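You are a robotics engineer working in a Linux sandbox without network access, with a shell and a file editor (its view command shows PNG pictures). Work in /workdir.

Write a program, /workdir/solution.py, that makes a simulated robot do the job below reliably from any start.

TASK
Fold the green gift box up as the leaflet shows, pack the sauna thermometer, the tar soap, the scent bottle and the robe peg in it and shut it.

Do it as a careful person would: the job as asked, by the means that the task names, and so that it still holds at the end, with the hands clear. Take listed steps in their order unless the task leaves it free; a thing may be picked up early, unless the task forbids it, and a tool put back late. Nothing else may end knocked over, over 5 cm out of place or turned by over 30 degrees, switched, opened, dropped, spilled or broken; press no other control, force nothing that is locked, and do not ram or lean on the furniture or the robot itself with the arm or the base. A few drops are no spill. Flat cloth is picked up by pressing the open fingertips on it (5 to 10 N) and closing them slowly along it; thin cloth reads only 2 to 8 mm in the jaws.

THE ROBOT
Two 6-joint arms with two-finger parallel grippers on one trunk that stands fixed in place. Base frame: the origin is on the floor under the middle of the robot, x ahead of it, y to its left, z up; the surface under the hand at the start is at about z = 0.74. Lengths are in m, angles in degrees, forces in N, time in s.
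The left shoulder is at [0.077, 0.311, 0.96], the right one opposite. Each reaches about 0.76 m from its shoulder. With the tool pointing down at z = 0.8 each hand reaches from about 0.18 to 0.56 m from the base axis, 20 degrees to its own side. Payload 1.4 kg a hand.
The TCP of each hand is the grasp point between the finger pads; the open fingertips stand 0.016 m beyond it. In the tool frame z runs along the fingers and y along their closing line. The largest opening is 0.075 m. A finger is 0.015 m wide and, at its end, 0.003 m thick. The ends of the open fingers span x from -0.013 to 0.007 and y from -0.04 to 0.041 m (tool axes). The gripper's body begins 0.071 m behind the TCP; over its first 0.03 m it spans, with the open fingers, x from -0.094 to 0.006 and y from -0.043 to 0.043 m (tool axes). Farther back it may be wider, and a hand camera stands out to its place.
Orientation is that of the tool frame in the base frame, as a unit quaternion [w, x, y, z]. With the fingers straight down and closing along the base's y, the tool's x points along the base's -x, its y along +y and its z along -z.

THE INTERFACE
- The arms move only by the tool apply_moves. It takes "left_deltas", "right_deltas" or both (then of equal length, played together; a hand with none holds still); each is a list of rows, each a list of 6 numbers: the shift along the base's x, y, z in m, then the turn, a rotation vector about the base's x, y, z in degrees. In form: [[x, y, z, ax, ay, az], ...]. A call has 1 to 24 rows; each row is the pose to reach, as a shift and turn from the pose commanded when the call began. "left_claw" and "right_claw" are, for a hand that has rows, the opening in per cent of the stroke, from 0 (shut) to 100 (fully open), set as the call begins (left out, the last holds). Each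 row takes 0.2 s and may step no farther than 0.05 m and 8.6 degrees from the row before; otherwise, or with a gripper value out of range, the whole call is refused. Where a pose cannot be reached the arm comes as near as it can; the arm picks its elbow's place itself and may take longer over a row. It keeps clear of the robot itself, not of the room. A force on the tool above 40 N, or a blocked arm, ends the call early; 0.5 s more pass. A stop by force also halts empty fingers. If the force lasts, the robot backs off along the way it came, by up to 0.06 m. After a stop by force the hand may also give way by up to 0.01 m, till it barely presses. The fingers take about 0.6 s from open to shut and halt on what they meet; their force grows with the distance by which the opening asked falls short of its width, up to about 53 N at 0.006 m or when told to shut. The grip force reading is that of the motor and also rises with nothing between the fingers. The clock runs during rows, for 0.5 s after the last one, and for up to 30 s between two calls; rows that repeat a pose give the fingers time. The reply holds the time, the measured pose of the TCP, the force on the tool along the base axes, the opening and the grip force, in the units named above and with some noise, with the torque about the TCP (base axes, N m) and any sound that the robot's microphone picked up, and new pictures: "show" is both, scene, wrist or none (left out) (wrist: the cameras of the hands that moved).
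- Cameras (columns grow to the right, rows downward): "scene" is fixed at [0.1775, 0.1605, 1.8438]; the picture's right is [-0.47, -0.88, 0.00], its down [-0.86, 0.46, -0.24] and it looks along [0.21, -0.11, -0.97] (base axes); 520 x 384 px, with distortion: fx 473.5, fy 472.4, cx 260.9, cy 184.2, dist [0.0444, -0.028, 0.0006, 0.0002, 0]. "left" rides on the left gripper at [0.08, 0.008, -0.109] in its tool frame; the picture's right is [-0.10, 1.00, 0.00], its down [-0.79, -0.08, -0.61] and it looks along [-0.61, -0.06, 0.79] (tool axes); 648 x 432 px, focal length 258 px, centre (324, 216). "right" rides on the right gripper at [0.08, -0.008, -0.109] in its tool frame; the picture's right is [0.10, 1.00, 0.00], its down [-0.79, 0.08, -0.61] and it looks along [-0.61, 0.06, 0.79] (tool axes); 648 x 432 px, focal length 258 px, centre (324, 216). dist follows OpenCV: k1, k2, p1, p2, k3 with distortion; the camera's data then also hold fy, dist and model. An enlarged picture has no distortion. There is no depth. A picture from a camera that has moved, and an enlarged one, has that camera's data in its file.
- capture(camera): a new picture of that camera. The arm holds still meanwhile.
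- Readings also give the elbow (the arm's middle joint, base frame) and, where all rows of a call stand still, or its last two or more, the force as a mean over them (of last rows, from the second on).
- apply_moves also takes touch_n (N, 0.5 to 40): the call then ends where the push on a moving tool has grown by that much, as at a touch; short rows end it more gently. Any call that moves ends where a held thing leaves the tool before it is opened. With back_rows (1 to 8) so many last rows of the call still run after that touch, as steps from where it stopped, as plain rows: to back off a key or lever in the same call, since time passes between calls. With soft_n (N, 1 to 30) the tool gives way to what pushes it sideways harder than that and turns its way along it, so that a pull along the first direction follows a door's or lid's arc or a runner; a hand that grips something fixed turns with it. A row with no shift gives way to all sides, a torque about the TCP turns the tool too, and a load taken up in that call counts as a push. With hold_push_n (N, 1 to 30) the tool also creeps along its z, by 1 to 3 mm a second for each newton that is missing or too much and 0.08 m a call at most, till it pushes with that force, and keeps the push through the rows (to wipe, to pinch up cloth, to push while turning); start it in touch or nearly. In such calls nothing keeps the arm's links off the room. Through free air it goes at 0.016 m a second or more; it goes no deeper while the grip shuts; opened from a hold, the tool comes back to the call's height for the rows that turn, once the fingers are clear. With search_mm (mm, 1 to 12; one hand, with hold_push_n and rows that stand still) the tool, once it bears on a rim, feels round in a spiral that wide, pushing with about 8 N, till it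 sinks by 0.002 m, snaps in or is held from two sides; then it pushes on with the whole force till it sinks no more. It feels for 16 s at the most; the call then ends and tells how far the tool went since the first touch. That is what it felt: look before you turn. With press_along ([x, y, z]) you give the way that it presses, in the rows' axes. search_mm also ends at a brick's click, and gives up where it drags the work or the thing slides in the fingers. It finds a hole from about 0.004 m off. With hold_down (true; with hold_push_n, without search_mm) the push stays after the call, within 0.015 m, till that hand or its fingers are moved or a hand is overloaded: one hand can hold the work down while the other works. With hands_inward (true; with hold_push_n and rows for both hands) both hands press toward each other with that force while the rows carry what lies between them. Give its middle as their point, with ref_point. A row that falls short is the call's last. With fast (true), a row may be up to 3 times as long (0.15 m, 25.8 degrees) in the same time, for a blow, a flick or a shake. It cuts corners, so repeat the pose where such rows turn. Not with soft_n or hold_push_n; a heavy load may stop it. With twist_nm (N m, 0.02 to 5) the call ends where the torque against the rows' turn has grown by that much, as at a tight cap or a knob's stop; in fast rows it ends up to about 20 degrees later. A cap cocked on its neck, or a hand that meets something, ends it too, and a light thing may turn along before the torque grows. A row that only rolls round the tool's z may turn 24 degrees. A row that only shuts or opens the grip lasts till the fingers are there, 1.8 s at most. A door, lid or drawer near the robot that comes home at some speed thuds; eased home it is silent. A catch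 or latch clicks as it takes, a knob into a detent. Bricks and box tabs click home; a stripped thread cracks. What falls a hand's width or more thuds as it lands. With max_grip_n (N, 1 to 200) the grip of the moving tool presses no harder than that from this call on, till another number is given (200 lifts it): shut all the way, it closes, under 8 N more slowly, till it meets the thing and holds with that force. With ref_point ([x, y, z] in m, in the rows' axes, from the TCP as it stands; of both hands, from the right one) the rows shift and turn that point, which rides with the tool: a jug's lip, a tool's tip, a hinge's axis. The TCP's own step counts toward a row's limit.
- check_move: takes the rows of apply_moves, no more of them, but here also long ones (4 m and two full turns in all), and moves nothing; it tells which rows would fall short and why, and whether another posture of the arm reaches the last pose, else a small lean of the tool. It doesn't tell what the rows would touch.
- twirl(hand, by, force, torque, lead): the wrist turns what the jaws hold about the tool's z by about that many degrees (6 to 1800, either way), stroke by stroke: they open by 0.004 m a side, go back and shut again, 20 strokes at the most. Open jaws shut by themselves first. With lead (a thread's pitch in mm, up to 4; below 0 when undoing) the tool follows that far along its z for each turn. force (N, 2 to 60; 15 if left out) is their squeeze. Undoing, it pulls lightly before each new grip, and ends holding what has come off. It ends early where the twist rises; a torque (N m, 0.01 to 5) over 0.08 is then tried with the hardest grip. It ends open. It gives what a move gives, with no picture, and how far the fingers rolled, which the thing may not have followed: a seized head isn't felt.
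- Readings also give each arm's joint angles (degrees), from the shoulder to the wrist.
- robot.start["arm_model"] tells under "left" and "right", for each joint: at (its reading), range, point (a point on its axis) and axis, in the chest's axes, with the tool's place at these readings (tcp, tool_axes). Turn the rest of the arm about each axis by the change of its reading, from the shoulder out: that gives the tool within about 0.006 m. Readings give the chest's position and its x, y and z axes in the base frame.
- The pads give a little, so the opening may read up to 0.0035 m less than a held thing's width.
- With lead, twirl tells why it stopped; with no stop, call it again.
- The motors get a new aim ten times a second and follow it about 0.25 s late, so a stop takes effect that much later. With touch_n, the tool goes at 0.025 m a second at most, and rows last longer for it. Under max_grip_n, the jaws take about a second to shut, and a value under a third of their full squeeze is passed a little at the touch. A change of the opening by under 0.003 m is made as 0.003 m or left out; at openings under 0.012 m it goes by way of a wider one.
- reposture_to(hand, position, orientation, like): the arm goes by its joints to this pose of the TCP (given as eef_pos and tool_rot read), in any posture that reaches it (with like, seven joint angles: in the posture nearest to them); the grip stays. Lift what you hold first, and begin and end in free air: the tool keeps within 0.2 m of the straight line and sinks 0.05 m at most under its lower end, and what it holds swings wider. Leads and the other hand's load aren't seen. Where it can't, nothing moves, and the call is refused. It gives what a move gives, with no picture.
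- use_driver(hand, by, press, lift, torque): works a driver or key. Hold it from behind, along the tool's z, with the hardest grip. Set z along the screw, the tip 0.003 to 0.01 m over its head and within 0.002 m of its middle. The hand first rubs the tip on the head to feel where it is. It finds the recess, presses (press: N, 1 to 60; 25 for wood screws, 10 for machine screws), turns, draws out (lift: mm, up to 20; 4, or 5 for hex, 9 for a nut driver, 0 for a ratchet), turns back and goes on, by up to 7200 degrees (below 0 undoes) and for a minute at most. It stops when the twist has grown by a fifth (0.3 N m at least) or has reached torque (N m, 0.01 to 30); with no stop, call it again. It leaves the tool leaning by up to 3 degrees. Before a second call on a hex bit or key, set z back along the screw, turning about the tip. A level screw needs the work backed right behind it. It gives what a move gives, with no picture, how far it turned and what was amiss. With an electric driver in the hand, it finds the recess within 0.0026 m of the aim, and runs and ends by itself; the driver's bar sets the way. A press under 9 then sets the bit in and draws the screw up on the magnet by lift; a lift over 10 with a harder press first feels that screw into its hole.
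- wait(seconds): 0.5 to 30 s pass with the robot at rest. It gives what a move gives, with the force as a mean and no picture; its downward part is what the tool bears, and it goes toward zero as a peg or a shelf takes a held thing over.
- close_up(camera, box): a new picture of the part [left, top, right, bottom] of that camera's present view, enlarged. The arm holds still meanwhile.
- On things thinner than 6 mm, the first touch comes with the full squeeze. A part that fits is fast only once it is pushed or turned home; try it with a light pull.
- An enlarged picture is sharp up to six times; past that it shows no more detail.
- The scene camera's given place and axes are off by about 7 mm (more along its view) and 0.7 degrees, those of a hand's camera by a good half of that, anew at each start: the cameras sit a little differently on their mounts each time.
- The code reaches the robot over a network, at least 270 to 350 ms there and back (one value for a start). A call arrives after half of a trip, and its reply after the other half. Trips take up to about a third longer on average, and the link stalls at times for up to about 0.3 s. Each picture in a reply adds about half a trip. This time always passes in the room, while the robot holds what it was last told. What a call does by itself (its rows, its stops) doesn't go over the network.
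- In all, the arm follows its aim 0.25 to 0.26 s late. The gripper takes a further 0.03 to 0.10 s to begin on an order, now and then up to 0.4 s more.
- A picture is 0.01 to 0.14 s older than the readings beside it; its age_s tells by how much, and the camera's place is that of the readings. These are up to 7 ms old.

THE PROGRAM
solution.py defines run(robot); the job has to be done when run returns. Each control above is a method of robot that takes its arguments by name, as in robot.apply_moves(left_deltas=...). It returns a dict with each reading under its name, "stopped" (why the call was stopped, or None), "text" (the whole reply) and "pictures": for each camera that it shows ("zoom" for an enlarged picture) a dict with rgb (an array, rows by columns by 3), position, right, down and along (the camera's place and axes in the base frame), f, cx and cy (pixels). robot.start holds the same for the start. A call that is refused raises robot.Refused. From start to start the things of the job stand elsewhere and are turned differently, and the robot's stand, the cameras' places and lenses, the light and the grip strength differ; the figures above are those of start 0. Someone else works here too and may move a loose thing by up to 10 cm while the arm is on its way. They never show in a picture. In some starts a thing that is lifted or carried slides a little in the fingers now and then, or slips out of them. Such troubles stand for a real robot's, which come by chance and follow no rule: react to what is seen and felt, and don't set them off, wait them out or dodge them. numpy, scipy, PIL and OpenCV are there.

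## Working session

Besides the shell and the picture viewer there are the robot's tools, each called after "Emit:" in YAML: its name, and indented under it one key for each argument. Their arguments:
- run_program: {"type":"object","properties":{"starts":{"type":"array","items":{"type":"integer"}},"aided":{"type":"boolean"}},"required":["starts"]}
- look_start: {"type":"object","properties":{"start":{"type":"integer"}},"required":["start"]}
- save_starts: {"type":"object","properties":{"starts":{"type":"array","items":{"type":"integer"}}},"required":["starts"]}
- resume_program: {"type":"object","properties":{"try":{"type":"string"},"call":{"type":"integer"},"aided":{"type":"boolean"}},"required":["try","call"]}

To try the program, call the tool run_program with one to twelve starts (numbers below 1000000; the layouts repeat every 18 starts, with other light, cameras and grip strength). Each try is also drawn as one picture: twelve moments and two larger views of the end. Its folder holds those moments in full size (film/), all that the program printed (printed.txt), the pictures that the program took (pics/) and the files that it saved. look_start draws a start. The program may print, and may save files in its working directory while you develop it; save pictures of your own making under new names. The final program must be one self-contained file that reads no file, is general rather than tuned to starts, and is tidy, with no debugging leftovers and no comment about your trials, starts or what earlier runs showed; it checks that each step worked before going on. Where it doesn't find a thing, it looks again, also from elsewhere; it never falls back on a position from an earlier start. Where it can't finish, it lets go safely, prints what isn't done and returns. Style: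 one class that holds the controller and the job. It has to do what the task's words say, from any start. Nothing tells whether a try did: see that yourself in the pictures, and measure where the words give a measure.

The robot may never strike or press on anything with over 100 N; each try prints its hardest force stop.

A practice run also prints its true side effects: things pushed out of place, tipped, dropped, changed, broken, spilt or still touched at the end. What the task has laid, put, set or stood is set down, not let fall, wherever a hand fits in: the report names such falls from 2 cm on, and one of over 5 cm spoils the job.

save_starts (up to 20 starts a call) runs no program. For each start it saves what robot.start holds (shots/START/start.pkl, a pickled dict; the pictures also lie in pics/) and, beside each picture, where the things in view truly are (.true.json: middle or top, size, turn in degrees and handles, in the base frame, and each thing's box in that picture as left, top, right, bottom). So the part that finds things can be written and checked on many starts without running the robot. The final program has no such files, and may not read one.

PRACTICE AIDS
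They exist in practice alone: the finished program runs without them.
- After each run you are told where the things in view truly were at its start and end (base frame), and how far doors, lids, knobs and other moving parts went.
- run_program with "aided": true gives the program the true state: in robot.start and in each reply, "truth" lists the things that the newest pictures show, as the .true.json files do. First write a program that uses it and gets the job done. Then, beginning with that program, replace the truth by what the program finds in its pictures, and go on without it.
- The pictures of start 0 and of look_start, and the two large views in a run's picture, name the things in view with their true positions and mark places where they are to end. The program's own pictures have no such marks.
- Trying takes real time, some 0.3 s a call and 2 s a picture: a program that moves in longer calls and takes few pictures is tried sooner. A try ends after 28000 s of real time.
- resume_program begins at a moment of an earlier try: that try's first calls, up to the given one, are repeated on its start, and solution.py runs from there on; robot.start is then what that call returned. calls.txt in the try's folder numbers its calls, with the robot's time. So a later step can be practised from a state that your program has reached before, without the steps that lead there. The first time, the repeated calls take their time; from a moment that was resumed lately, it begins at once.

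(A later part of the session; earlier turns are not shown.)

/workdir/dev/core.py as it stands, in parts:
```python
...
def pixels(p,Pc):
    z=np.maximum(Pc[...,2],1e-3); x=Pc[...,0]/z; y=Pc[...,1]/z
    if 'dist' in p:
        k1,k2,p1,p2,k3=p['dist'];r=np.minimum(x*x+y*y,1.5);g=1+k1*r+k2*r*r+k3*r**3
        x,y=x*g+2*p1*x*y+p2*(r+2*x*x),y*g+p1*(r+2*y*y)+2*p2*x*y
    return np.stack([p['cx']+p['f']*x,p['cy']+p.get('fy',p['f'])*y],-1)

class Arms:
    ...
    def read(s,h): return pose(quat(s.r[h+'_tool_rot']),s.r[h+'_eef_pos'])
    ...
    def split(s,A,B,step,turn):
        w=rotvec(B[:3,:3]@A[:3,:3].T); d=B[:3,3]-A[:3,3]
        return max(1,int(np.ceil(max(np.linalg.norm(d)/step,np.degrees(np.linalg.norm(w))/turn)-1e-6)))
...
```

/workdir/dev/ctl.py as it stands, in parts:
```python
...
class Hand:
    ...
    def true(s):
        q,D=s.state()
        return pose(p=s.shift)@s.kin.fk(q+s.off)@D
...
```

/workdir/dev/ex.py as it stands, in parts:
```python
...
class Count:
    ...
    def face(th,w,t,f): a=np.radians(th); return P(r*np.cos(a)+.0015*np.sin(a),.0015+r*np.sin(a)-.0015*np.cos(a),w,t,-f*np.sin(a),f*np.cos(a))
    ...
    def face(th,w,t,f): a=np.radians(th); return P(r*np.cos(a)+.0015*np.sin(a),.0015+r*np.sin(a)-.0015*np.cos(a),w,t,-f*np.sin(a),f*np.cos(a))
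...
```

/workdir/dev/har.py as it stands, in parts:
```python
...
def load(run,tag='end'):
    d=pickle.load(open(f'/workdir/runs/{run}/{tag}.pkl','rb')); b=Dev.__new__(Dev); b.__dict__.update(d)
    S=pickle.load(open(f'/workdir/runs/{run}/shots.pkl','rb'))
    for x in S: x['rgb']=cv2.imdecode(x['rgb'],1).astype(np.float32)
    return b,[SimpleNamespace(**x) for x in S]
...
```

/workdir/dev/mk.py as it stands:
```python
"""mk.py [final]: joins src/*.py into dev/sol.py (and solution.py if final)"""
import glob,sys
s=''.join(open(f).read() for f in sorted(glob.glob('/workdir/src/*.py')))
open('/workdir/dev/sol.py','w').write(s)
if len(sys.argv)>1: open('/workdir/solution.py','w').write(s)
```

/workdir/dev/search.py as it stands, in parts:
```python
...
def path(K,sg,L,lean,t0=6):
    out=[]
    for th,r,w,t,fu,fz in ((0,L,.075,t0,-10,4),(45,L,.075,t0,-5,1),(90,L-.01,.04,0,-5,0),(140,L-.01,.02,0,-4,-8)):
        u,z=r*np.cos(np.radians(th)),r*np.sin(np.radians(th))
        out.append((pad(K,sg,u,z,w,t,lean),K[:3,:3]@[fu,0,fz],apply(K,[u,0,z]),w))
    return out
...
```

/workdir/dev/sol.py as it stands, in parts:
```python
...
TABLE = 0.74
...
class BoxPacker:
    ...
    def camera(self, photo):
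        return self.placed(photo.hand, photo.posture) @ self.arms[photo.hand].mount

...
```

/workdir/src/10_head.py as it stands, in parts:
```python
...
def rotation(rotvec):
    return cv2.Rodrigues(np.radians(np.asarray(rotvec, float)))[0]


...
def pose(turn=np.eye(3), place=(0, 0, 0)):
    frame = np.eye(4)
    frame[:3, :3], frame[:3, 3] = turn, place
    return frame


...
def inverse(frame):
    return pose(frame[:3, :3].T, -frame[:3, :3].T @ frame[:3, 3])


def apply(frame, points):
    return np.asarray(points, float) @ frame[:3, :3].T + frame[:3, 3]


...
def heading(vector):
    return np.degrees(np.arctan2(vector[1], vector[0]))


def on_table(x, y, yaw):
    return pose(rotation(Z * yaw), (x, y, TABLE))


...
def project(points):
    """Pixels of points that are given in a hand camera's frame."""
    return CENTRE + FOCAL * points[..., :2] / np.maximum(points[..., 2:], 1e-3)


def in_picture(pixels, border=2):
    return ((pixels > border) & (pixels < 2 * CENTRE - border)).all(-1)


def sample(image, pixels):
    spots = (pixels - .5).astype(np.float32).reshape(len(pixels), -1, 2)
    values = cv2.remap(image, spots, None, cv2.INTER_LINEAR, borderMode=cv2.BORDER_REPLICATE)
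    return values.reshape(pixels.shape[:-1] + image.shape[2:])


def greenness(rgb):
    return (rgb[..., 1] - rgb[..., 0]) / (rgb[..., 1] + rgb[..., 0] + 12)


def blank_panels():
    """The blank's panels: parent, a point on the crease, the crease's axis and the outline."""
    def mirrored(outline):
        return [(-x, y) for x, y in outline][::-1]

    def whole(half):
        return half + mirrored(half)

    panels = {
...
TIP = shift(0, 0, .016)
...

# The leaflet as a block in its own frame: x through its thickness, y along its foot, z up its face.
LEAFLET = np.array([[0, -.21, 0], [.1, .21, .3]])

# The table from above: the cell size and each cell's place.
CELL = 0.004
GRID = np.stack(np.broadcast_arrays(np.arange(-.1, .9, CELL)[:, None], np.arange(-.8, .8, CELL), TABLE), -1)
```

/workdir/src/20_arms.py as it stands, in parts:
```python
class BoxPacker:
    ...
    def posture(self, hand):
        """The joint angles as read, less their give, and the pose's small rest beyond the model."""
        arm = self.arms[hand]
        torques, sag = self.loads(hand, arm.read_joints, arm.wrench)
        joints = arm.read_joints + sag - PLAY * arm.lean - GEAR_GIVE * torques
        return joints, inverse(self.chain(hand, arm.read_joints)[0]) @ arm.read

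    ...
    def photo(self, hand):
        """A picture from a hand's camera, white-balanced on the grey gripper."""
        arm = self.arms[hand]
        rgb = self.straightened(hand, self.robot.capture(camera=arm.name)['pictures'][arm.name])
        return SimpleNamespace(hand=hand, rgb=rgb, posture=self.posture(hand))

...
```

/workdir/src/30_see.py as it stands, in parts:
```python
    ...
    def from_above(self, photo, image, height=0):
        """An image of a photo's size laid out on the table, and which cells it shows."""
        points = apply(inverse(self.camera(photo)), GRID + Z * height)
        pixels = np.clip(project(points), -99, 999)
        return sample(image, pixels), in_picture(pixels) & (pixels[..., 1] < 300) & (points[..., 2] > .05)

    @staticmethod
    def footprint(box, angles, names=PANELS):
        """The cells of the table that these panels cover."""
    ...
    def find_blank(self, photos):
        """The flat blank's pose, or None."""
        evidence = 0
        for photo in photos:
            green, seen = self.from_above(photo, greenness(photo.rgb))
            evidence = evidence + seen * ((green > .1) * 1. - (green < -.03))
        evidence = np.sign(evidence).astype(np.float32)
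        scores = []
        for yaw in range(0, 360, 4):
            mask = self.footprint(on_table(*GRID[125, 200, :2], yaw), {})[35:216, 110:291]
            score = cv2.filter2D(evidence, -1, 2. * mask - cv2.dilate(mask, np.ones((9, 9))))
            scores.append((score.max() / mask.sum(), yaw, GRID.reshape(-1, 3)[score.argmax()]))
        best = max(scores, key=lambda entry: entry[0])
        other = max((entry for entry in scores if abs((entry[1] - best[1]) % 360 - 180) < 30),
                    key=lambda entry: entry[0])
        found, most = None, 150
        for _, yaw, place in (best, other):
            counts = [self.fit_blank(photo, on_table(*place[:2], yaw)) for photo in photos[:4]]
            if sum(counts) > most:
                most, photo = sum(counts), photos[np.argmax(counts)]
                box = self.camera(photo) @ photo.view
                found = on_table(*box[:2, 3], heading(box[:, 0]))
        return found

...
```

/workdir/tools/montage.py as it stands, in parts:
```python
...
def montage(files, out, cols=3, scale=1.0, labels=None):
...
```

```bash
cd /workdir; for r in 049 052 055 060 061 065 068 076 078; do echo "== $r"; ls -d runs/${r}_* | head -2; tail -n +3 runs/${r}_start0/solution.py; done
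```

```text
== 049
runs/049_start0
def run(robot):
    C=begin(robot,'048_start0/nip'); L,R=C.L,C.R
    Th=tool(apply(C.B,[.015,.015,.003]),-62,27,80)
    hold(C,R,Th,n=20,claw=0); look(C); print(C.state())
    S=Sweep(C,L,R,'sideL',-.045,1,-17,Th,N=20,t0=8); S.come(); S.rise(); S.over(); print(C.state())
    unhold(C,R); park(C,L,R); look(C); mark(C,'far')
    shift(C,L,'sideL',-.02,1,.38,.05,173); park(C,L); look(C); mark(C,'shift')
    nip(C,L,'sideR',-.03,-1); park(C,L); look(C); mark(C,'nip')
    Th=tool(apply(C.B,[-.044,.01,.003]),45,29,122)
    hold(C,R,Th,n=20,claw=0); look(C); print(C.state())
    S=Sweep(C,L,R,'sideR',-.01,-1,10,Th,N=20,t0=8); S.come(); S.rise(); S.over(); print(C.state())
    unhold(C,R); park(C,L,R); look(C); mark(C,'near')
== 052
runs/052_start0
def run(robot):
    C=begin(robot,'050_start0/shift'); L,R=C.L,C.R
    nip(C,R,'sideR',.03,1,lean=6,n=22); park(C,R); look(C); mark(C,'nip')
    Th=tool(apply(C.B,[-.044,.01,.003]),45,29,122)
    hold(C,R,Th,n=20,claw=0); look(C); print(C.state())
    S=Sweep(C,L,R,'sideR',-.01,-1,10,Th,N=20,t0=8); S.come(); S.rise(); S.over(); print(C.state())
    unhold(C,R); park(C,L,R); look(C); mark(C,'near')
    hold(C,R,btool(C,[0,185,3],0),n=15)
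    ear(C,L,'fearL',f=.7)
    ear(C,L,'fearR',f=.7)
    unhold(C,R); park(C,L,R); look(C); mark(C,'fears')
    hold(C,L,btool(C,[0,-160,3],-90,20,-90),n=15)
    ear(C,R,'bearL',f=.7)
    ear(C,R,'bearR',f=.7)
    unhold(C,L); park(C,L,R); look(C); mark(C,'ears')
== 055
runs/055_start0
def run(robot):
    C=begin(robot,'052_start0/near'); L,R=C.L,C.R
    shift(C,L,'sideR',0,-1,.378,0.005,180); park(C,L); mark(C,'mid')
    hold(C,R,btool(C,[0,185,3],0),n=15)
    ear2(C,L,'fearR',[(-40,50,0,0),(0,66,12,0),(60,70,12,-50),(120,70,5,-90)])
    ear2(C,L,'fearL',[(0,20,8,-50),(45,50,8,-70),(90,80,10,-60),(150,85,15,0)])
    unhold(C,R); park(C,L,R); look(C); mark(C,'fears')
    hold(C,L,btool(C,[0,-160,3],-90,20,-90),n=15)
    ear2(C,R,'bearR',[(-40,-50,0,0),(0,-62,12,0),(60,-66,12,50),(120,-66,5,90)])
    ear2(C,R,'bearL',[(0,-20,8,50),(45,-50,8,70),(90,-72,10,60),(150,-72,15,0)]); mark(C,'bears')
    nudge(C,R,'sideR',50,70)
    nudge(C,R,'sideL',50,70,20,70)
    unhold(C,L); park(C,L,R); look(C); mark(C,'ears')
    nip(C,L,'top',.022,1,wait=0,a=.016,n=27,t=-30); park(C,L); look(C); mark(C,'lift')
== 060
runs/060_start0
def run(robot):
    C=begin(robot,'058_start0/shut'); L,R=C.L,C.R
    K,P,step=rollkit(C,L)
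    for g in (25,30,40,200):
        step([P(-17,17,20,0)],claw=0,max_grip_n=g,hold=8)
    step([P(-14,17,16,0)],hold=20)
    for t in (12,0,12,0):
        step([P(-10,17,12,t)],hold=3)
    look(C); mark(C,'shut')
    step([P(-10,17,12,0)],claw=18/.75,hold=3)
    step([P(-10,17,12,0)],claw=26/.75,hold=3)
== 061
runs/061_start0
def run(robot):
    C=begin(robot,'060_start0/shut'); L,R=C.L,C.R
    K,P,step=rollkit(C,L)
    for t in (-8,0,-12,0):
        step([P(-8,20,10,t)],hold=3)
    step([P(-15,20,24,0)],claw=24/.75,hold=1)
    step([P(-15,65,24,0)])
    step([P(-3,65,0,0)],claw=0,hold=2)
    for f in (5,10,18,26):
        step([P(-3,51,0,0,0,-f)],hold=3)
    step([P(-3,51,0,0),P(-3,70,0,0)])
    unhold(C,R); park(C,L,R); look(C); mark(C,'front')
    print([ (k,{a:b for a,b in v.items() if a!='box'}) for k,v in C.truth.items() if k in ('inner wall','inside','green gift box')])
== 065
runs/065_start0
def run(robot):
    C=begin(robot,'061_start0/front'); L,R=C.L,C.R
    shift(C,L,'front',0,1,.345,.2,180)
    nip2(C,L,'wingL',.2,1,lean=-8)
    Th=btool(C,[19,258,3],-62,27,80); hold(C,R,Th,n=20,claw=0)
    S=Sweep(C,L,R,'wingL',.198,1,-17,Th,20,8); S.come(); S.rise(); over2(S)
    unhold(C,R); park(C,L,R); look(C); mark(C,'farwing')
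    shift(C,L,'front',0,1,.38,.22,180); park(C,L)
    nip2(C,R,'wingR',.2,1,lean=6); park(C,R)
    Th=btool(C,[-45,238,3],45,29,122); hold(C,R,Th,n=20,claw=0)
    S=Sweep(C,L,R,'wingR',.2,-1,10,Th,20,8); S.come(); S.rise(); over2(S)
    unhold(C,R); park(C,L,R); look(C); mark(C,'nearwing')
== 068
runs/068_start0
def run(robot):
    C=begin(robot,'065_start0/farwing'); L,R=C.L,C.R
    shift(C,L,'front',0,1,.38,.23,175); park(C,L)
    for i in range(3):
        nip3(C,R,'wingR',.2,1,lean=6)
        if angs(C)['wingR']>3: break
    park(C,R)
    Th=btool(C,[-30,260,3],0,29,115); hold(C,R,Th,n=18,claw=0)
    S=Sweep(C,L,R,'wingR',.195,-1,15,Th,18,8); S.come(); S.rise(H=8); over2(S,end=165)
    unhold(C,R); park(C,L,R); look(C); mark(C,'nearwing')
    nip3(C,R,'flap',0,-1)
    Th=btool(C,[0,185,3],0,35,-90); hold(C,L,Th,n=18,claw=0)
    S=Sweep(C,R,L,'flap',0,-1,0,Th,18,12); S.come(); S.rise(H=8); over2(S,end=168)
    unhold(C,L); park(C,L,R); look(C); mark(C,'flap')
== 076
runs/076_start0
def run(robot):
    C=begin(robot,'068_start0/nearwing'); L,R=C.L,C.R; P,step,on=lidkit(C)
    Th=btool(C,[-42,228,3],35,29,122); hold(C,R,Th,n=14,claw=0)
    S=Sweep(C,L,R,'wingR',.195,-1,18,Th,14,8); S.come(); S.step([S.pad(.04,.02,.075,0),S.face(60,2,.075),S.face(80,3,.075)]); over3(S,end=160,press=6)
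    unhold(C,R); park(C,L,R); look(C); mark(C,'wings')
    nip3(C,R,'flap',0,-1)
    Th=btool(C,[0,185,3],0,35,-90); hold(C,L,Th,n=18,claw=0)
    S=Sweep(C,R,L,'flap',0,-1,0,Th,18,12); S.come(); S.rise(H=8); S.step([S.face(90,4),S.face(102,4)],claw=40,hold=1); S.step([S.face(70,0),S.face(45,0),S.pad(.04,.08,.03,0)],step=.015)
    unhold(C,L); park(C,L,R); look(C)
    shift(C,L,'front',0,1,.35,.0,180); mark(C,'ready')
    raise_lid(C); look(C,[0,0,.05],90); mark(C,'half')
    def Lp(y,z,f=0): return (btool(C,[0,y,z],0,50,-90),bvec(C,[0,f,0]))
    H=L.goal; step([H,H@pose(p=[0,0,-.03])],h=L,dF=5,claw=24)
    step(Lp(-120,72),h=L,claw=0)
    step([on(90,65,20),on(90,74,20,1.5)],hold=1); C.B=C.tbox(); mark(C,'low')
    step([Lp(-90,76,1),Lp(-70,72,3)],h=L,step=.008,hold=1); look(C,[0,0,.05],90)
    C.go(left=[Lp(-70,59,2)],right=[on(90,85,20,3)],step=.005,hold=1); print(C.state())
    step([Lp(-100,65),Lp(-120,90)],h=L); look(C,[0,0,.05],90); mark(C,'tucked')
    step([on(90,88,20,4),on(90,90,20,6),on(90,91,20,10)],hold=2); look(C,[0,0,.05],90); mark(C,'down')
    step([on(90,88,20,0),on(90,80,20,0)]); step([on(90,60,20,0)]); waits(C,30); look(C,[0,0,.05],90); print(C.state())
== 078
runs/078_start0
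def run(robot):
    C=begin(robot,'076_start0/half'); L,R=C.L,C.R; P,step,on=lidkit(C); span,flap=tuckkit(C)
    step([span(50,110,2,t=30)],claw=100,step=.03)
    step([span(50,63.5,3.5,t=35)],step=.01)
    def Lp(y,z,f=0): return (btool(C,[0,y,z],0,50,-90),bvec(C,[0,f,0]))
    H=L.goal; step([H,H@pose(p=[0,0,-.03])],h=L,dF=5,claw=24)
    step(Lp(-125,95),h=L,claw=0)
    step([span(60),span(68)],hold=1); C.B=C.tbox(); look(C,[0,0,.05],90); mark(C,'low')
    l=angs(C)['lid']
    step([flap(l,53,off=12),flap(l,53,f=1)],h=L,step=.008)
    for part in (((65,3),(80,5)),((95,6.5),(112,7.5))):
        C.go(left=[flap(l,a,f=f) for a,f in part],right=[span(68,b=f) for a,f in part],step=.005,hold=1); step([flap(l,*part[-1][:1],f=part[-1][1])],h=L)
    look(C,[0,0,.05],90)
    C.go(left=[flap(75,110,27,7.5),flap(81,105,18,7)],right=[span(76,b=7,f=5),span(83,b=6,f=6)],step=.004,hold=1); print(C.state()); look(C,[0,0,.05],90)
    C.go(left=[flap(81,100,18,0),Lp(-100,70),Lp(-140,100)],right=[span(84,f=6)],step=.015,dF=4); print(C.state()); look(C,[0,0,.05],90); mark(C,'tucked')
    step([span(88,f=10),span(91,f=20)],hold=2); look(C,[0,0,.05],90); mark(C,'down')
    step([span(90,f=0),span(80,f=0)]); step(up(R.goal,.07)); waits(C,30); look(C,[0,0,.05],90); print(C.state())
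```

```bash
cd /workdir; tail -n +3 runs/058_start0/solution.py; cat runs/058_start0/printed.txt | cut -c1-150 | tail -32; cat runs/060_start0/printed.txt | cut -c1-140; cat runs/061_start0/printed.txt | cut -c1-140|head -14; cat tools/montage.py tools/last.sh
```

```text
def run(robot):
    C=begin(robot,'055_start0/lift'); L,R=C.L,C.R
    K,P,step,top=roll2(C,L,R); look(C); mark(C,'flat')
    step([top(105,44,0),top(120,42,0)],claw=44/.75)
    step([top(135,35,0)],claw=35/.75)
    step([top(150,27,0)],claw=27/.75,max_grip_n=20)
    step([top(165,18,0,f=4)],claw=18/.75,hold=1)
    step([top(180,10,0,f=0)],claw=0,hold=3); look(C); mark(C,'shut')
    step([top(180,10,0,f=0),top(180,10,0,f=0)],claw=18/.75,hold=3)
    step([top(180,10,0,f=0)],claw=50/.75,hold=3)
    unhold(C,R); park(C,L,R); look(C); print(C.state())
e 1,-0 front=-0 top=6 inner=5 sideL=92 sideR=92 fearL=93 fearR=93 w 0 F [5. 2.] box [0. 0. 0.] gap 195
e -2,4 front=10 top=17 inner=15 sideL=92 sideR=92 fearL=93 fearR=93 w 0 F [ 4. -1.] box [0. 0. 0.] gap 187
e 3,5 front=29 top=24 inner=20 sideL=92 sideR=92 fearL=93 fearR=93 w 0 F [ 4. -0.] box [0. 0. 0.] gap 166
e -3,4 front=74 top=18 inner=15 sideL=92 sideR=92 fearL=93 fearR=93 w 0 F [3. 2.] box [0. 0. 0.] gap 123
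e -8,1 front=91 top=19 inner=14 sideL=92 sideR=92 fearL=93 fearR=93 w 0 F [4. 2.] box [0. 0. 0.] gap 96
e -8,2 front=91 top=39 inner=21 sideL=92 sideR=92 fearL=93 fearR=93 w 48 F [4. 4.] box [0. 0. 0.] gap 74
e -1,-1 front=90 top=67 inner=24 sideL=92 sideR=92 fearL=93 fearR=93 w 48 F [4. 5.] box [0. 0. 0.] gap 52
MARK flat 153 box [0.377, 0.007, 0.741] 180.0 tilt 0 front=90 top=67 inner=24 sideR=92 sideL=92 fearR=93 fearL=93 bearR=93 bearL=90
e -1,-0 front=91 top=87 inner=31 sideL=92 sideR=92 fearL=93 fearR=93 w 44 F [-1.  6.] box [0. 0. 0.] gap 45
e -2,-0 front=90 top=98 inner=33 sideL=92 sideR=92 fearL=93 fearR=93 w 35 F [-2.  5.] box [0. 0. 0.] gap 44
e -1,4 front=91 top=99 inner=44 sideL=92 sideR=92 fearL=92 fearR=92 w 27 F [-1.  7.] box [0. 0. 0.] gap 46
e -1,5 front=90 top=98 inner=58 sideL=92 sideR=92 fearL=92 fearR=92 w 20 F [1. 7.] box [0. 0. 0.] gap 50
e -4,6 front=90 top=97 inner=60 sideL=92 sideR=92 fearL=91 fearR=91 w 20 F [0. 4.] box [0. 0. 0.] gap 52
MARK shut 159 box [0.377, 0.007, 0.741] 180.0 tilt 0 front=90 top=97 inner=60 sideR=92 sideL=92 fearR=91 fearL=91 bearR=93 bearL=90
e -4,6 front=89 top=97 inner=60 sideL=92 sideR=92 fearL=91 fearR=91 w 20 F [-1.  4.] box [0. 0. 0.] gap 52
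e -5,6 front=87 top=90 inner=46 sideL=92 sideR=92 fearL=90 fearR=90 w 50 F [-1.  3.] box [0. 0. 0.] gap 52
box [0.376, 0.01, 0.741] -180.0 tilt 0 front=52 top=56 inner=32 sideR=92 sideL=92 fearR=89 fearL=89 bearR=93 bearL=90
in -17,23 front=89 top=97 inner=61 sideL=92 sideR=92 fearL=91 w 19.1 g 25.0 F [4. 2.] box [0. 0. 0.]
in -17,23 front=89 top=96 inner=62 sideL=92 sideR=92 fearL=91 w 18.7 g 30.8 F [4. 4.] box [0. 0. 0.]
in -17,23 front=89 top=96 inner=63 sideL=92 sideR=92 fearL=91 w 18.7 g 30.7 F [4. 3.] box [0. 0. 0.]
in -17,23 front=90 top=92 inner=68 sideL=92 sideR=92 fearL=91 w 17.9 g 53.4 F [5. 3.] box [0. 0. 0.]
in -16,23 front=90 top=88 inner=74 sideL=92 sideR=92 fearL=91 w 17.2 g 51.7 F [4. 3.] box [0. 0. 0.]
in -11,25 front=89 top=71 inner=103 sideL=92 sideR=92 fearL=90 w 12.1 g 50.8 F [-5.  3.] box [0. 0. 0.]
in -7,25 front=90 top=70 inner=110 sideL=92 sideR=92 fearL=90 w 8.6 g 31.9 F [3. 3.] box [0. 0. 0.]
in -10,26 front=90 top=63 inner=112 sideL=91 sideR=92 fearL=90 w 11.7 g 53.1 F [-6.  3.] box [0. 0. 0.]
in -7,24 front=90 top=77 inner=104 sideL=92 sideR=92 fearL=90 w 8.6 g 50.6 F [3. 4.] box [0. 0. 0.]
MARK shut 169 box [0.377, 0.007, 0.741] 180.0 tilt 0 front=90 top=77 inner=104 sideR=92 sideL=92 fearR=90 fearL=90 bearR=93 bearL=90
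in -11,17 front=90 top=77 inner=102 sideL=92 sideR=92 fearL=90 w 18.7 g 0.0 F [1. 2.] box [0. 0. 0.]
in -15,17 front=90 top=77 inner=102 sideL=92 sideR=92 fearL=90 w 25.7 g 0.1 F [2. 1.] box [0. 0. 0.]
   TEXT ['heard: click, click']
in -8,27 front=90 top=80 inner=101 sideL=92 sideR=92 fearL=90 w 9.7 g 52.8 F [7. 2.] box [0. 0. 0.]
in -7,24 front=90 top=76 inner=104 sideL=92 sideR=92 fearL=90 w 8.6 g 50.5 F [-3.  0.] box [0. 0. 0.]
in -9,31 front=91 top=78 inner=102 sideL=92 sideR=92 fearL=90 w 10.1 g 53.0 F [8. 3.] box [1. 0. 0.]
in -7,24 front=90 top=73 inner=107 sideL=92 sideR=92 fearL=90 w 8.6 g 49.6 F [-2.  0.] box [1. 0. 0.]
in -15,23 front=90 top=73 inner=106 sideL=92 sideR=92 fearL=90 w 23.4 g 0.0 F [-1. -0.] box [1. 0. 0.]
in -15,65 front=90 top=73 inner=106 sideL=92 sideR=92 fearL=90 w 23.4 g 0.2 F [ 0. -1.] box [1. 0. 0.]
in -3,66 front=90 top=73 inner=106 sideL=92 sideR=92 fearL=90 w 0.0 g 40.5 F [-1. -2.] box [1. 0. 0.]
in -3,52 front=90 top=75 inner=104 sideL=92 sideR=92 fearL=90 w 0.0 g 40.9 F [0. 8.] box [1. 0. 0.]
in -3,52 front=90 top=76 inner=103 sideL=92 sideR=92 fearL=90 w 0.0 g 40.7 F [-0. 12.] box [1. 0. 0.]
in -3,51 front=90 top=84 inner=95 sideL=92 sideR=92 fearL=90 w 0.0 g 40.7 F [ 0. 20.] box [1. 0. 0.]
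in -2,50 front=89 top=90 inner=89 sideL=92 sideR=92 fearL=90 w 0.0 g 40.7 F [ 0. 28.] box [1. 0. 0.]
in -3,70 front=89 top=90 inner=89 sideL=92 sideR=92 fearL=90 w 0.0 g 40.6 F [-0. -2.] box [1. 0. 0.]
MARK front 185 box [0.377, 0.007, 0.741] 180.0 tilt 0 front=89 top=90 inner=89 sideR=92 sideL=92 fearR=90 fearL=90 bearR=93 bearL=90
import sys
from PIL import Image, ImageDraw
def montage(files, out, cols=3, scale=1.0, labels=None):
    ims=[Image.open(f).convert('RGB') if isinstance(f,str) else f for f in files]
    ims=[i.resize((int(i.width*scale),int(i.height*scale)),Image.LANCZOS) for i in ims]
    w=max(i.width for i in ims);h=max(i.height for i in ims)
    rows=(len(ims)+cols-1)//cols
    M=Image.new('RGB',(w*cols,h*rows))
    for k,i in enumerate(ims):
        M.paste(i,((k%cols)*w,(k//cols)*h))
        lab = labels[k] if labels else (files[k][-34:] if isinstance(files[k],str) else str(k))
        ImageDraw.Draw(M).text(((k%cols)*w+3,(k//cols)*h+3),lab,fill=(255,0,0))
    M.save(out)
if __name__=='__main__':
    montage(sys.argv[4:],sys.argv[1],int(sys.argv[2]),float(sys.argv[3]))
#!/bin/bash
# montage of the last run's pictures: last.sh pattern cols scale
d=$(ls -d /workdir/runs/*/ | tail -1)
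python3 /workdir/tools/montage.py /workdir/view/a.png ${2:-3} ${3:-1} $(ls $d/pics/*${1:-zoom}*.png | grep -v 000_ | tail -${4:-12})
```

```bash
cd /workdir; python3 - <<'E'
import json,glob
import numpy as np
for s in range(18):
    T={}
    for f in sorted(glob.glob(f'shots/{s}/pics/*.true.json')):
        d=json.load(open(f))
        d=d if isinstance(d,list) else d.get('things',d)
        for t in d: T[t['name']]=t
    if s==0: print(list(T)); print(T.get('leaflet') or [t for k,t in T.items() if 'leaf' in k])
    def f(k):
        t=[v for n,v in T.items() if n==k or (k=='leaflet' and k in n)]
        if not t: return '-'
        t=t[0]; return f"({t['centre'][0]:.2f},{t['centre'][1]:.2f},{t.get('yaw',0):.0f})"
    print(s,' '.join(k.split()[-1][:5]+f(k) for k in ('green gift box','leaflet','sauna thermometer','tar soap','scent bottle','robe peg')))
E
```

```text
['green gift box', 'sauna thermometer', 'green gift box inside', 'tar soap', 'scent bottle', 'robe peg', 'green gift box lid', 'green gift box right lid wing', 'green gift box back wall', 'green gift box right back ear', 'green gift box lid flap', 'green gift box left lid wing', 'green gift box left back ear', 'green gift box right side', 'green gift box left side', 'green gift box front wall']
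[]
0 box(0.35,0.01,-166) leafl- therm(0.52,0.21,115) soap(0.47,0.36,-55) bottl(0.26,-0.38,-120) peg(0.39,-0.38,104)
1 box(0.33,-0.02,-4) leafl- therm(0.34,0.37,136) soap(0.50,0.29,4) bottl(0.36,-0.51,-128) peg(0.42,-0.34,-98)
2 box(0.35,0.09,165) leafl- therm(0.41,0.46,-136) soap(0.53,0.38,133) bottl(0.52,-0.09,-89) peg(0.39,-0.32,-73)
3 box(0.28,0.07,171) leafl- therm(0.44,0.35,-81) soap(0.26,0.34,167) bottl(0.51,-0.36,28) peg(0.35,-0.39,-178)
4 box(0.39,-0.12,171) leafl- therm(0.47,0.20,-40) soap(0.35,0.22,15) bottl(0.57,-0.32,102) peg(0.47,-0.53,0)
5 box(0.44,0.14,165) leafl- therm(0.45,0.49,131) soap(0.35,0.50,-70) bottl(0.32,-0.30,-9) peg(0.51,-0.33,-39)
6 box(0.34,0.03,-161) leafl- therm(0.47,0.34,115) soap(0.53,0.20,-64) bottl(0.54,-0.38,51) peg(0.35,-0.36,-102)
7 box(0.35,0.04,-173) leafl- therm(0.43,0.40,-173) soap(0.33,0.31,-125) bottl(0.33,-0.35,179) peg(0.58,-0.27,136)
8 box(0.41,0.03,-175) leafl- therm(0.53,0.30,-162) soap(0.35,0.33,142) bottl(0.44,-0.38,161) peg(0.25,-0.26,-102)
9 box(0.32,-0.08,-179) leafl- therm(0.42,0.39,-154) soap(0.31,0.31,-5) bottl(0.53,-0.31,-69) peg(0.35,-0.49,-126)
10 box(0.37,-0.05,-178) leafl- therm(0.45,0.31,174) soap(0.56,0.22,-146) bottl(0.40,-0.43,-150) peg(0.63,-0.37,-124)
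11 box(0.36,-0.07,163) leafl- therm(0.51,0.33,37) soap(0.29,0.26,-58) bottl(0.45,-0.43,-119) peg(0.49,-0.34,128)
12 box(0.40,0.19,-172) leafl- therm(0.60,0.40,109) soap(0.41,0.43,-102) bottl(0.44,-0.22,104) peg(0.56,-0.33,171)
13 box(0.32,-0.01,172) leafl- therm(0.39,0.33,103) soap(0.25,0.27,-169) bottl(0.36,-0.40,-164) peg(0.61,-0.39,8)
14 box(0.36,-0.03,-174) leafl- therm(0.69,0.16,120) soap(0.26,0.31,-16) bottl(0.49,-0.43,154) peg(0.28,-0.44,101)
15 box(0.41,0.11,165) leafl- therm(0.65,0.41,158) soap(0.62,0.23,102) bottl(0.53,-0.25,172) peg(0.48,-0.33,115)
16 box(0.42,-0.04,161) leafl- therm(0.56,0.27,8) soap(0.44,0.31,-45) bottl(0.53,-0.31,-89) peg(0.30,-0.46,-117)
17 box(0.26,0.26,-121) leafl- therm(0.06,0.53,85) soap(0.20,0.55,-101) bottl(0.36,-0.06,43) peg(0.50,-0.03,138)
```

```bash
cd /workdir; cat > /tmp/v1.py <<'E'
import sys; sys.path.insert(0,'/workdir/dev'); sys.path.insert(0,'/workdir/tools')
from har import *
from montage import montage
from PIL import Image
ims=[]
for s in (3,17):
    b,S=load(f'079_start{s}')
    for i in (2,3,4,6): ims.append(Image.fromarray(S[i].rgb.astype(np.uint8)))
montage(ims,'/workdir/view/a.png',4,.6)
E
python3 /tmp/v1.py
```

```text
(no output)
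```

View /workdir/view/a.png

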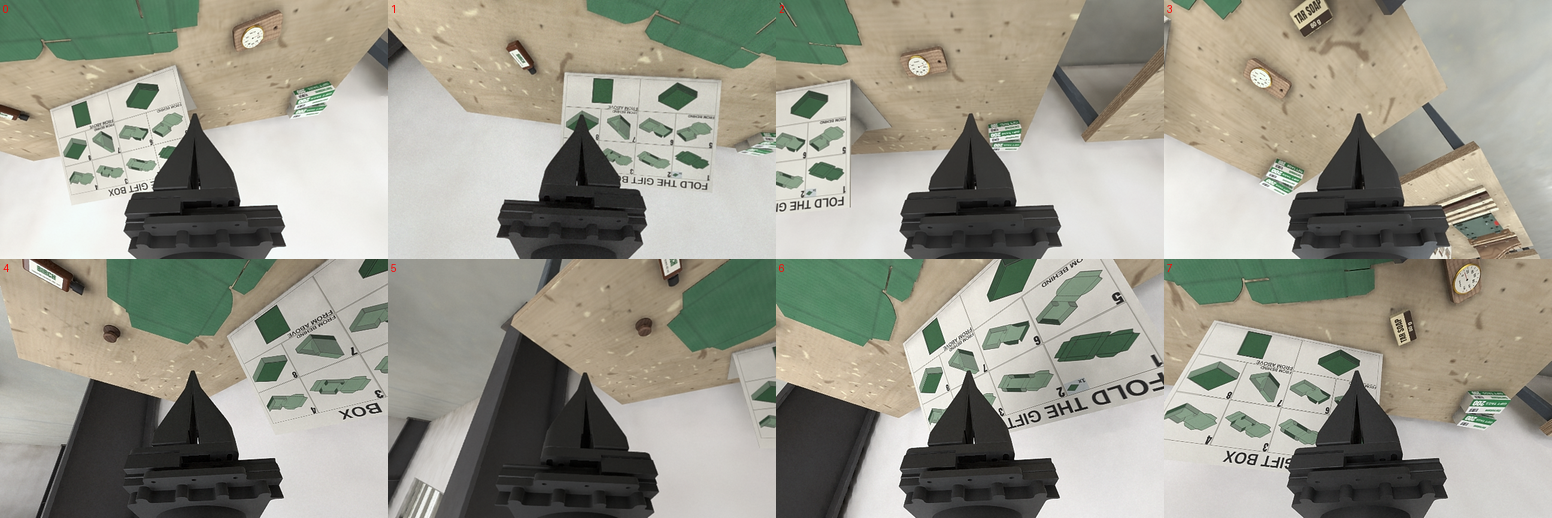

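```bash
cd /workdir; python3 - <<'E'
s=open('src/10_head.py').read()
s=s.replace('''def blank_panels():''','''def warmth(rgb):
    return (rgb[..., 0] - rgb[..., 2]) / (rgb[..., 0] + rgb[..., 2] + 12)


def cells(points):
    """Row and column of the table's cells at these places."""
    return tuple(np.round((np.asarray(points)[..., :2] - GRID[0, 0, :2]) / CELL).astype(int).clip(0, [249, 399]).T)


def blank_panels():''')
s=s.replace('''# The leaflet as a block in its own frame: x through its thickness, y along its foot, z up its face.
LEAFLET = np.array([[0, -.21, 0], [.1, .21, .3]])
''','''# The leaflet as a block in its own frame (x through its thickness, y along its foot, z up its face), how
# far it leans back, and what it shows in rows across its face: the height, the colour and the places.
LEAFLET = np.array([[0, -.21, 0], [.1, .21, .3]])
LEAFLET_LEAN = pose(rotation(Y * 28))
LEAFLET_ROWS = [((-.006, 0), 'table', np.linspace(-.2, .2, 14)), ((0, .006), 'white', np.linspace(-.2, .2, 14)),
                ((0, .02), 'white', (-.204, -.19, .19, .204)), ((0, .02), 'table', (-.23, -.216, .216, .23)),
                ((0, .045), 'green', (-.11, -.1, .1, .11)), ((0, .13), 'green', (-.157, -.052, .052, .157)),
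                ((0, .21), 'green', (-.157, -.052, .052, .157)), ((0, .1), 'white', (-.204, -.1, 0, .1, .204))]
''')
open('src/10_head.py','w').write(s)
s=open('src/30_see.py').read()
s=s.replace('''        return sample(image, pixels), in_picture(pixels) & (pixels[..., 1] < 300) & (points[..., 2] > .05)
''','''        free = sample(self.unhidden(photo), pixels) > 0
        return sample(image, pixels), in_picture(pixels) & free & (points[..., 2] > .05)

    def unhidden(self, photo):
        """The mask of the pixels that the hand's own gripper leaves free."""
        if not hasattr(photo, 'free'):
            photo.free = np.ones((432, 648), np.uint8)
            photo.free[305:, 185:490] = 0
            for side in (-1, 1):
                finger = [(x, side * (photo.width / 2 + y), TIP[2, 3] - depth)
                          for depth, thick in ((-.003, .006), (.03, .014), (.05, .024), (.075, .03))
                          for x in (.009, -.009 - 1.2 * depth) for y in (-.003, thick)]
                corners = project(apply(inverse(self.arms[photo.hand].mount), finger))
                cv2.fillConvexPoly(photo.free, cv2.convexHull(corners.astype(np.int32)), 0)
        return photo.free

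    def share(self, photos, colour, height=0):
        """For each cell, in what share of the photos it shows a colour, and in how many it is seen."""
        votes = views = 0
        for photo in photos:
            green, warm = greenness(photo.rgb), warmth(photo.rgb)
            shows = {'green': green > .08, 'white': (np.abs(green) < .08) & (warm < .075),
                     'table': (green < -.015) & (green > -.13) & (warm > .085)}[colour]
            shows, seen = self.from_above(photo, shows.astype(np.float32), height)
            votes, views = votes + shows * seen, views + seen
        return (votes / (views + .5)).astype(np.float32), views

    def find_leaflet(self, photos):
        """The leaflet's frame, or None."""
        rows = [(self.share(photos, colour, apply(LEAFLET_LEAN, [0, 0, up])[2])[0],
                 apply(LEAFLET_LEAN, [[0, y, up] for y in places]) + X * ahead)
                for (ahead, up), colour, places in LEAFLET_ROWS]
        found, best = None, .4 * sum(len(points) for _, points in rows)
        for yaw in np.arange(-90, 91, 1.5):
            score = 0
            for image, points in rows:
                for down, right in apply(pose(rotation(Z * yaw)), points)[:, :2] / CELL:
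                    score = score + cv2.warpAffine(image, np.array([[1, 0, -right], [0, 1, -down]]), (400, 250))
            if score.max() > best:
                found, best = on_table(*GRID.reshape(-1, 3)[score.argmax(), :2], yaw) @ LEAFLET_LEAN, score.max()
        return found

    def map_table(self, photos):
        """For each cell, how far it is from anything that is neither table nor the blank."""
        share, views = self.share(photos, 'table')
        blank = cv2.dilate(self.footprint(self.box, {}), np.ones((7, 7)))
        table = ndimage.binary_closing((share * (views + .5) > .6) | (blank > 0), iterations=2)
        labels = ndimage.label(ndimage.binary_opening(table, iterations=3))[0]
        table = labels == labels[cells(self.box[:3, 3])]
        behind = apply(inverse(self.leaflet @ inverse(LEAFLET_LEAN)), GRID) if self.leaflet is not None else -GRID
        table &= ~((behind[..., 0] > 0) & (np.abs(behind[..., 1]) < .22))
        return table
''')
s=s.replace("""        evidence = 0
        for photo in photos:
            green, seen = self.from_above(photo, greenness(photo.rgb))
            evidence = evidence + seen * ((green > .1) * 1. - (green < -.03))
        evidence = np.sign(evidence).astype(np.float32)
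""","""        evidence = np.sign(self.share(photos, 'green')[0] - self.share(photos, 'table')[0])
""")
open('src/30_see.py','w').write(s)
s=open('src/20_arms.py').read()
s=s.replace("rgb=rgb, posture=self.posture(hand))","rgb=rgb, posture=self.posture(hand), width=arm.width)")
open('src/20_arms.py','w').write(s)
E
python3 dev/mk.py; cat > /tmp/v2.py <<'E'
import sys; sys.path.insert(0,'/workdir/dev'); sys.path.insert(0,'/workdir/tools')
from har import *
from montage import montage
from PIL import Image
ims=[]
for s in (1,3,11,14,15,17):
    b,S=load(f'079_start{s}'); P=S[8:16] if s==1 else S[:8]
    t=time.time(); b.leaflet=b.find_leaflet(P); print(s,b.leaflet[:2,3],heading(b.leaflet[:,1])-90,round(time.time()-t,1))
    tab=b.map_table(P)
    acc=0;n=0
    for p in P:
        im,seen=b.from_above(p,p.rgb); acc=acc+im*seen[...,None]; n=n+seen
    im=(acc/np.maximum(n,1)[...,None]).clip(0,255).astype(np.uint8)
    im[tab^ndimage.binary_erosion(tab)]=(255,0,0)
    im[cells(apply(b.leaflet,[[0,y,0] for y in np.linspace(-.21,.21,120)]))]=(0,0,255)
    ims.append(Image.fromarray(im[::-1,::-1]))
montage(ims,'/workdir/view/a.png',3,1.25)
E
python3 /tmp/v2.py
```

```text
1 [ 0.588 -0.016] 10.500000000000014 2.1
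3 [ 0.508 -0.044] 9.0 1.8
11 [ 0.576 -0.148] 0.0 1.9
14 [ 0.548 -0.128] -7.499999999999986 1.8
15 [0.672 0.06 ] 4.5 1.8
17 [0.416 0.44 ] 43.5 1.9
```

View /workdir/view/a.png

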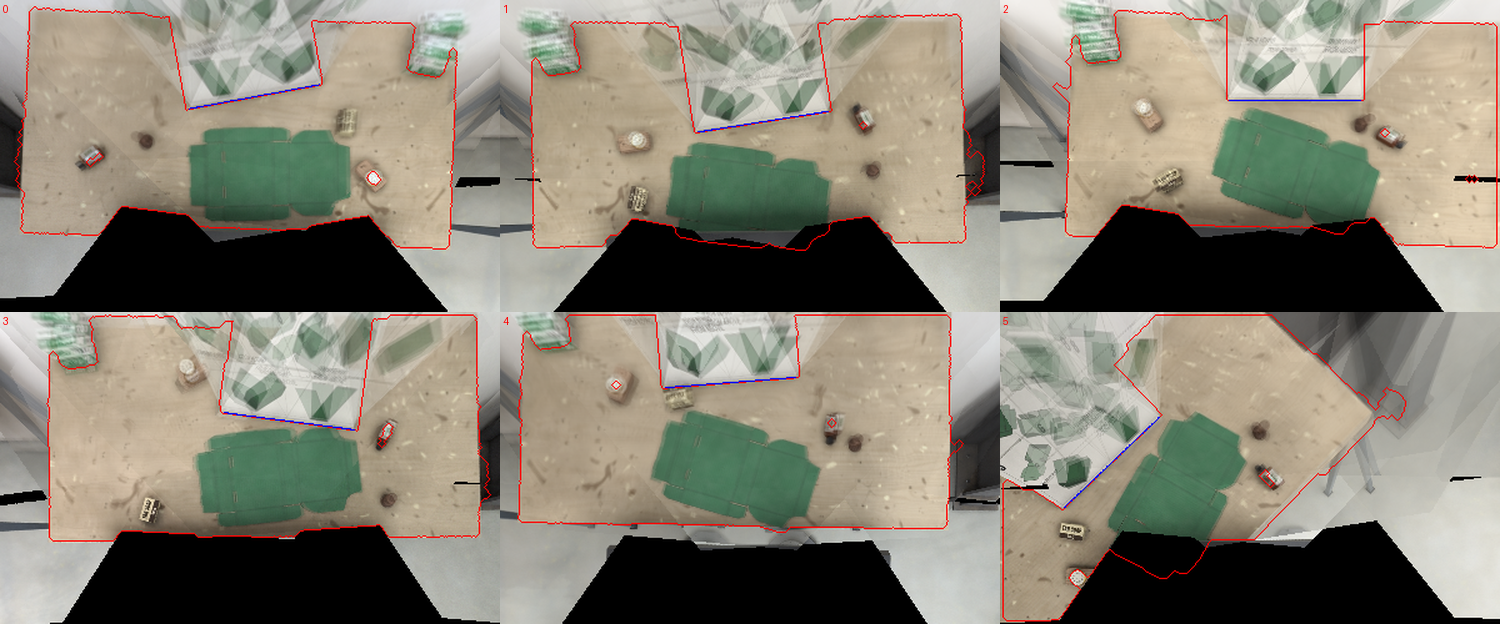

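```bash
cd /workdir; cat > /tmp/v3.py <<'E'
import sys; sys.path.insert(0,'/workdir/dev'); sys.path.insert(0,'/workdir/tools')
from har import *
from montage import montage
from PIL import Image
ims=[]
g=np.stack(np.meshgrid(np.arange(-.06,.06,.0006),np.arange(.04,-.04,-.0006)),-1)
for k in ('sauna thermometer','tar soap','scent bottle','robe peg'):
  n=0
  for s in (1,3,11,14,15,17):
    b,S=load(f'079_start{s}')
    for p in S:
        if getattr(p,'thing',None)==k and n<6:
            t=p.truth[k]; T=b.W@b.flip@pose(rotation(Z*t['yaw']),[*t['centre'][:2],TABLE])@b.flip
            h=t['size'][2] if 'size' in t else .024
            px=project(apply(inverse(b.camera(p))@T,np.dstack([g,np.full(g.shape[:2],h)])))
            ims.append(Image.fromarray(sample(p.rgb,px).astype(np.uint8))); n+=1
            if n==1: print(k,{a:c for a,c in t.items() if a not in('box','name')})
            break
  while n<6: ims.append(Image.new('RGB',(10,10))); n+=1
montage(ims,'/workdir/view/a.png',6,1.2)
E
python3 /tmp/v3.py
```

```text
sauna thermometer {'centre': [0.341, 0.368, 0.752], 'size': [0.098, 0.052, 0.024], 'yaw': 136.0, 'tilt': 0, 'foot_top_z': [0.74, 0.764]}
tar soap {'centre': [0.502, 0.288, 0.752], 'size': [0.07, 0.045, 0.024], 'yaw': 4.0, 'tilt': 0, 'foot_top_z': [0.74, 0.764]}
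scent bottle {'centre': [0.358, -0.509, 0.752], 'size': [0.087, 0.032, 0.024], 'yaw': -128.0, 'tilt': 0, 'foot_top_z': [0.74, 0.764]}
robe peg {'centre': [0.424, -0.341, 0.755], 'size': [0.042, 0.042, 0.031], 'yaw': -98.0, 'tilt': 0, 'foot_top_z': [0.74, 0.771]}
```

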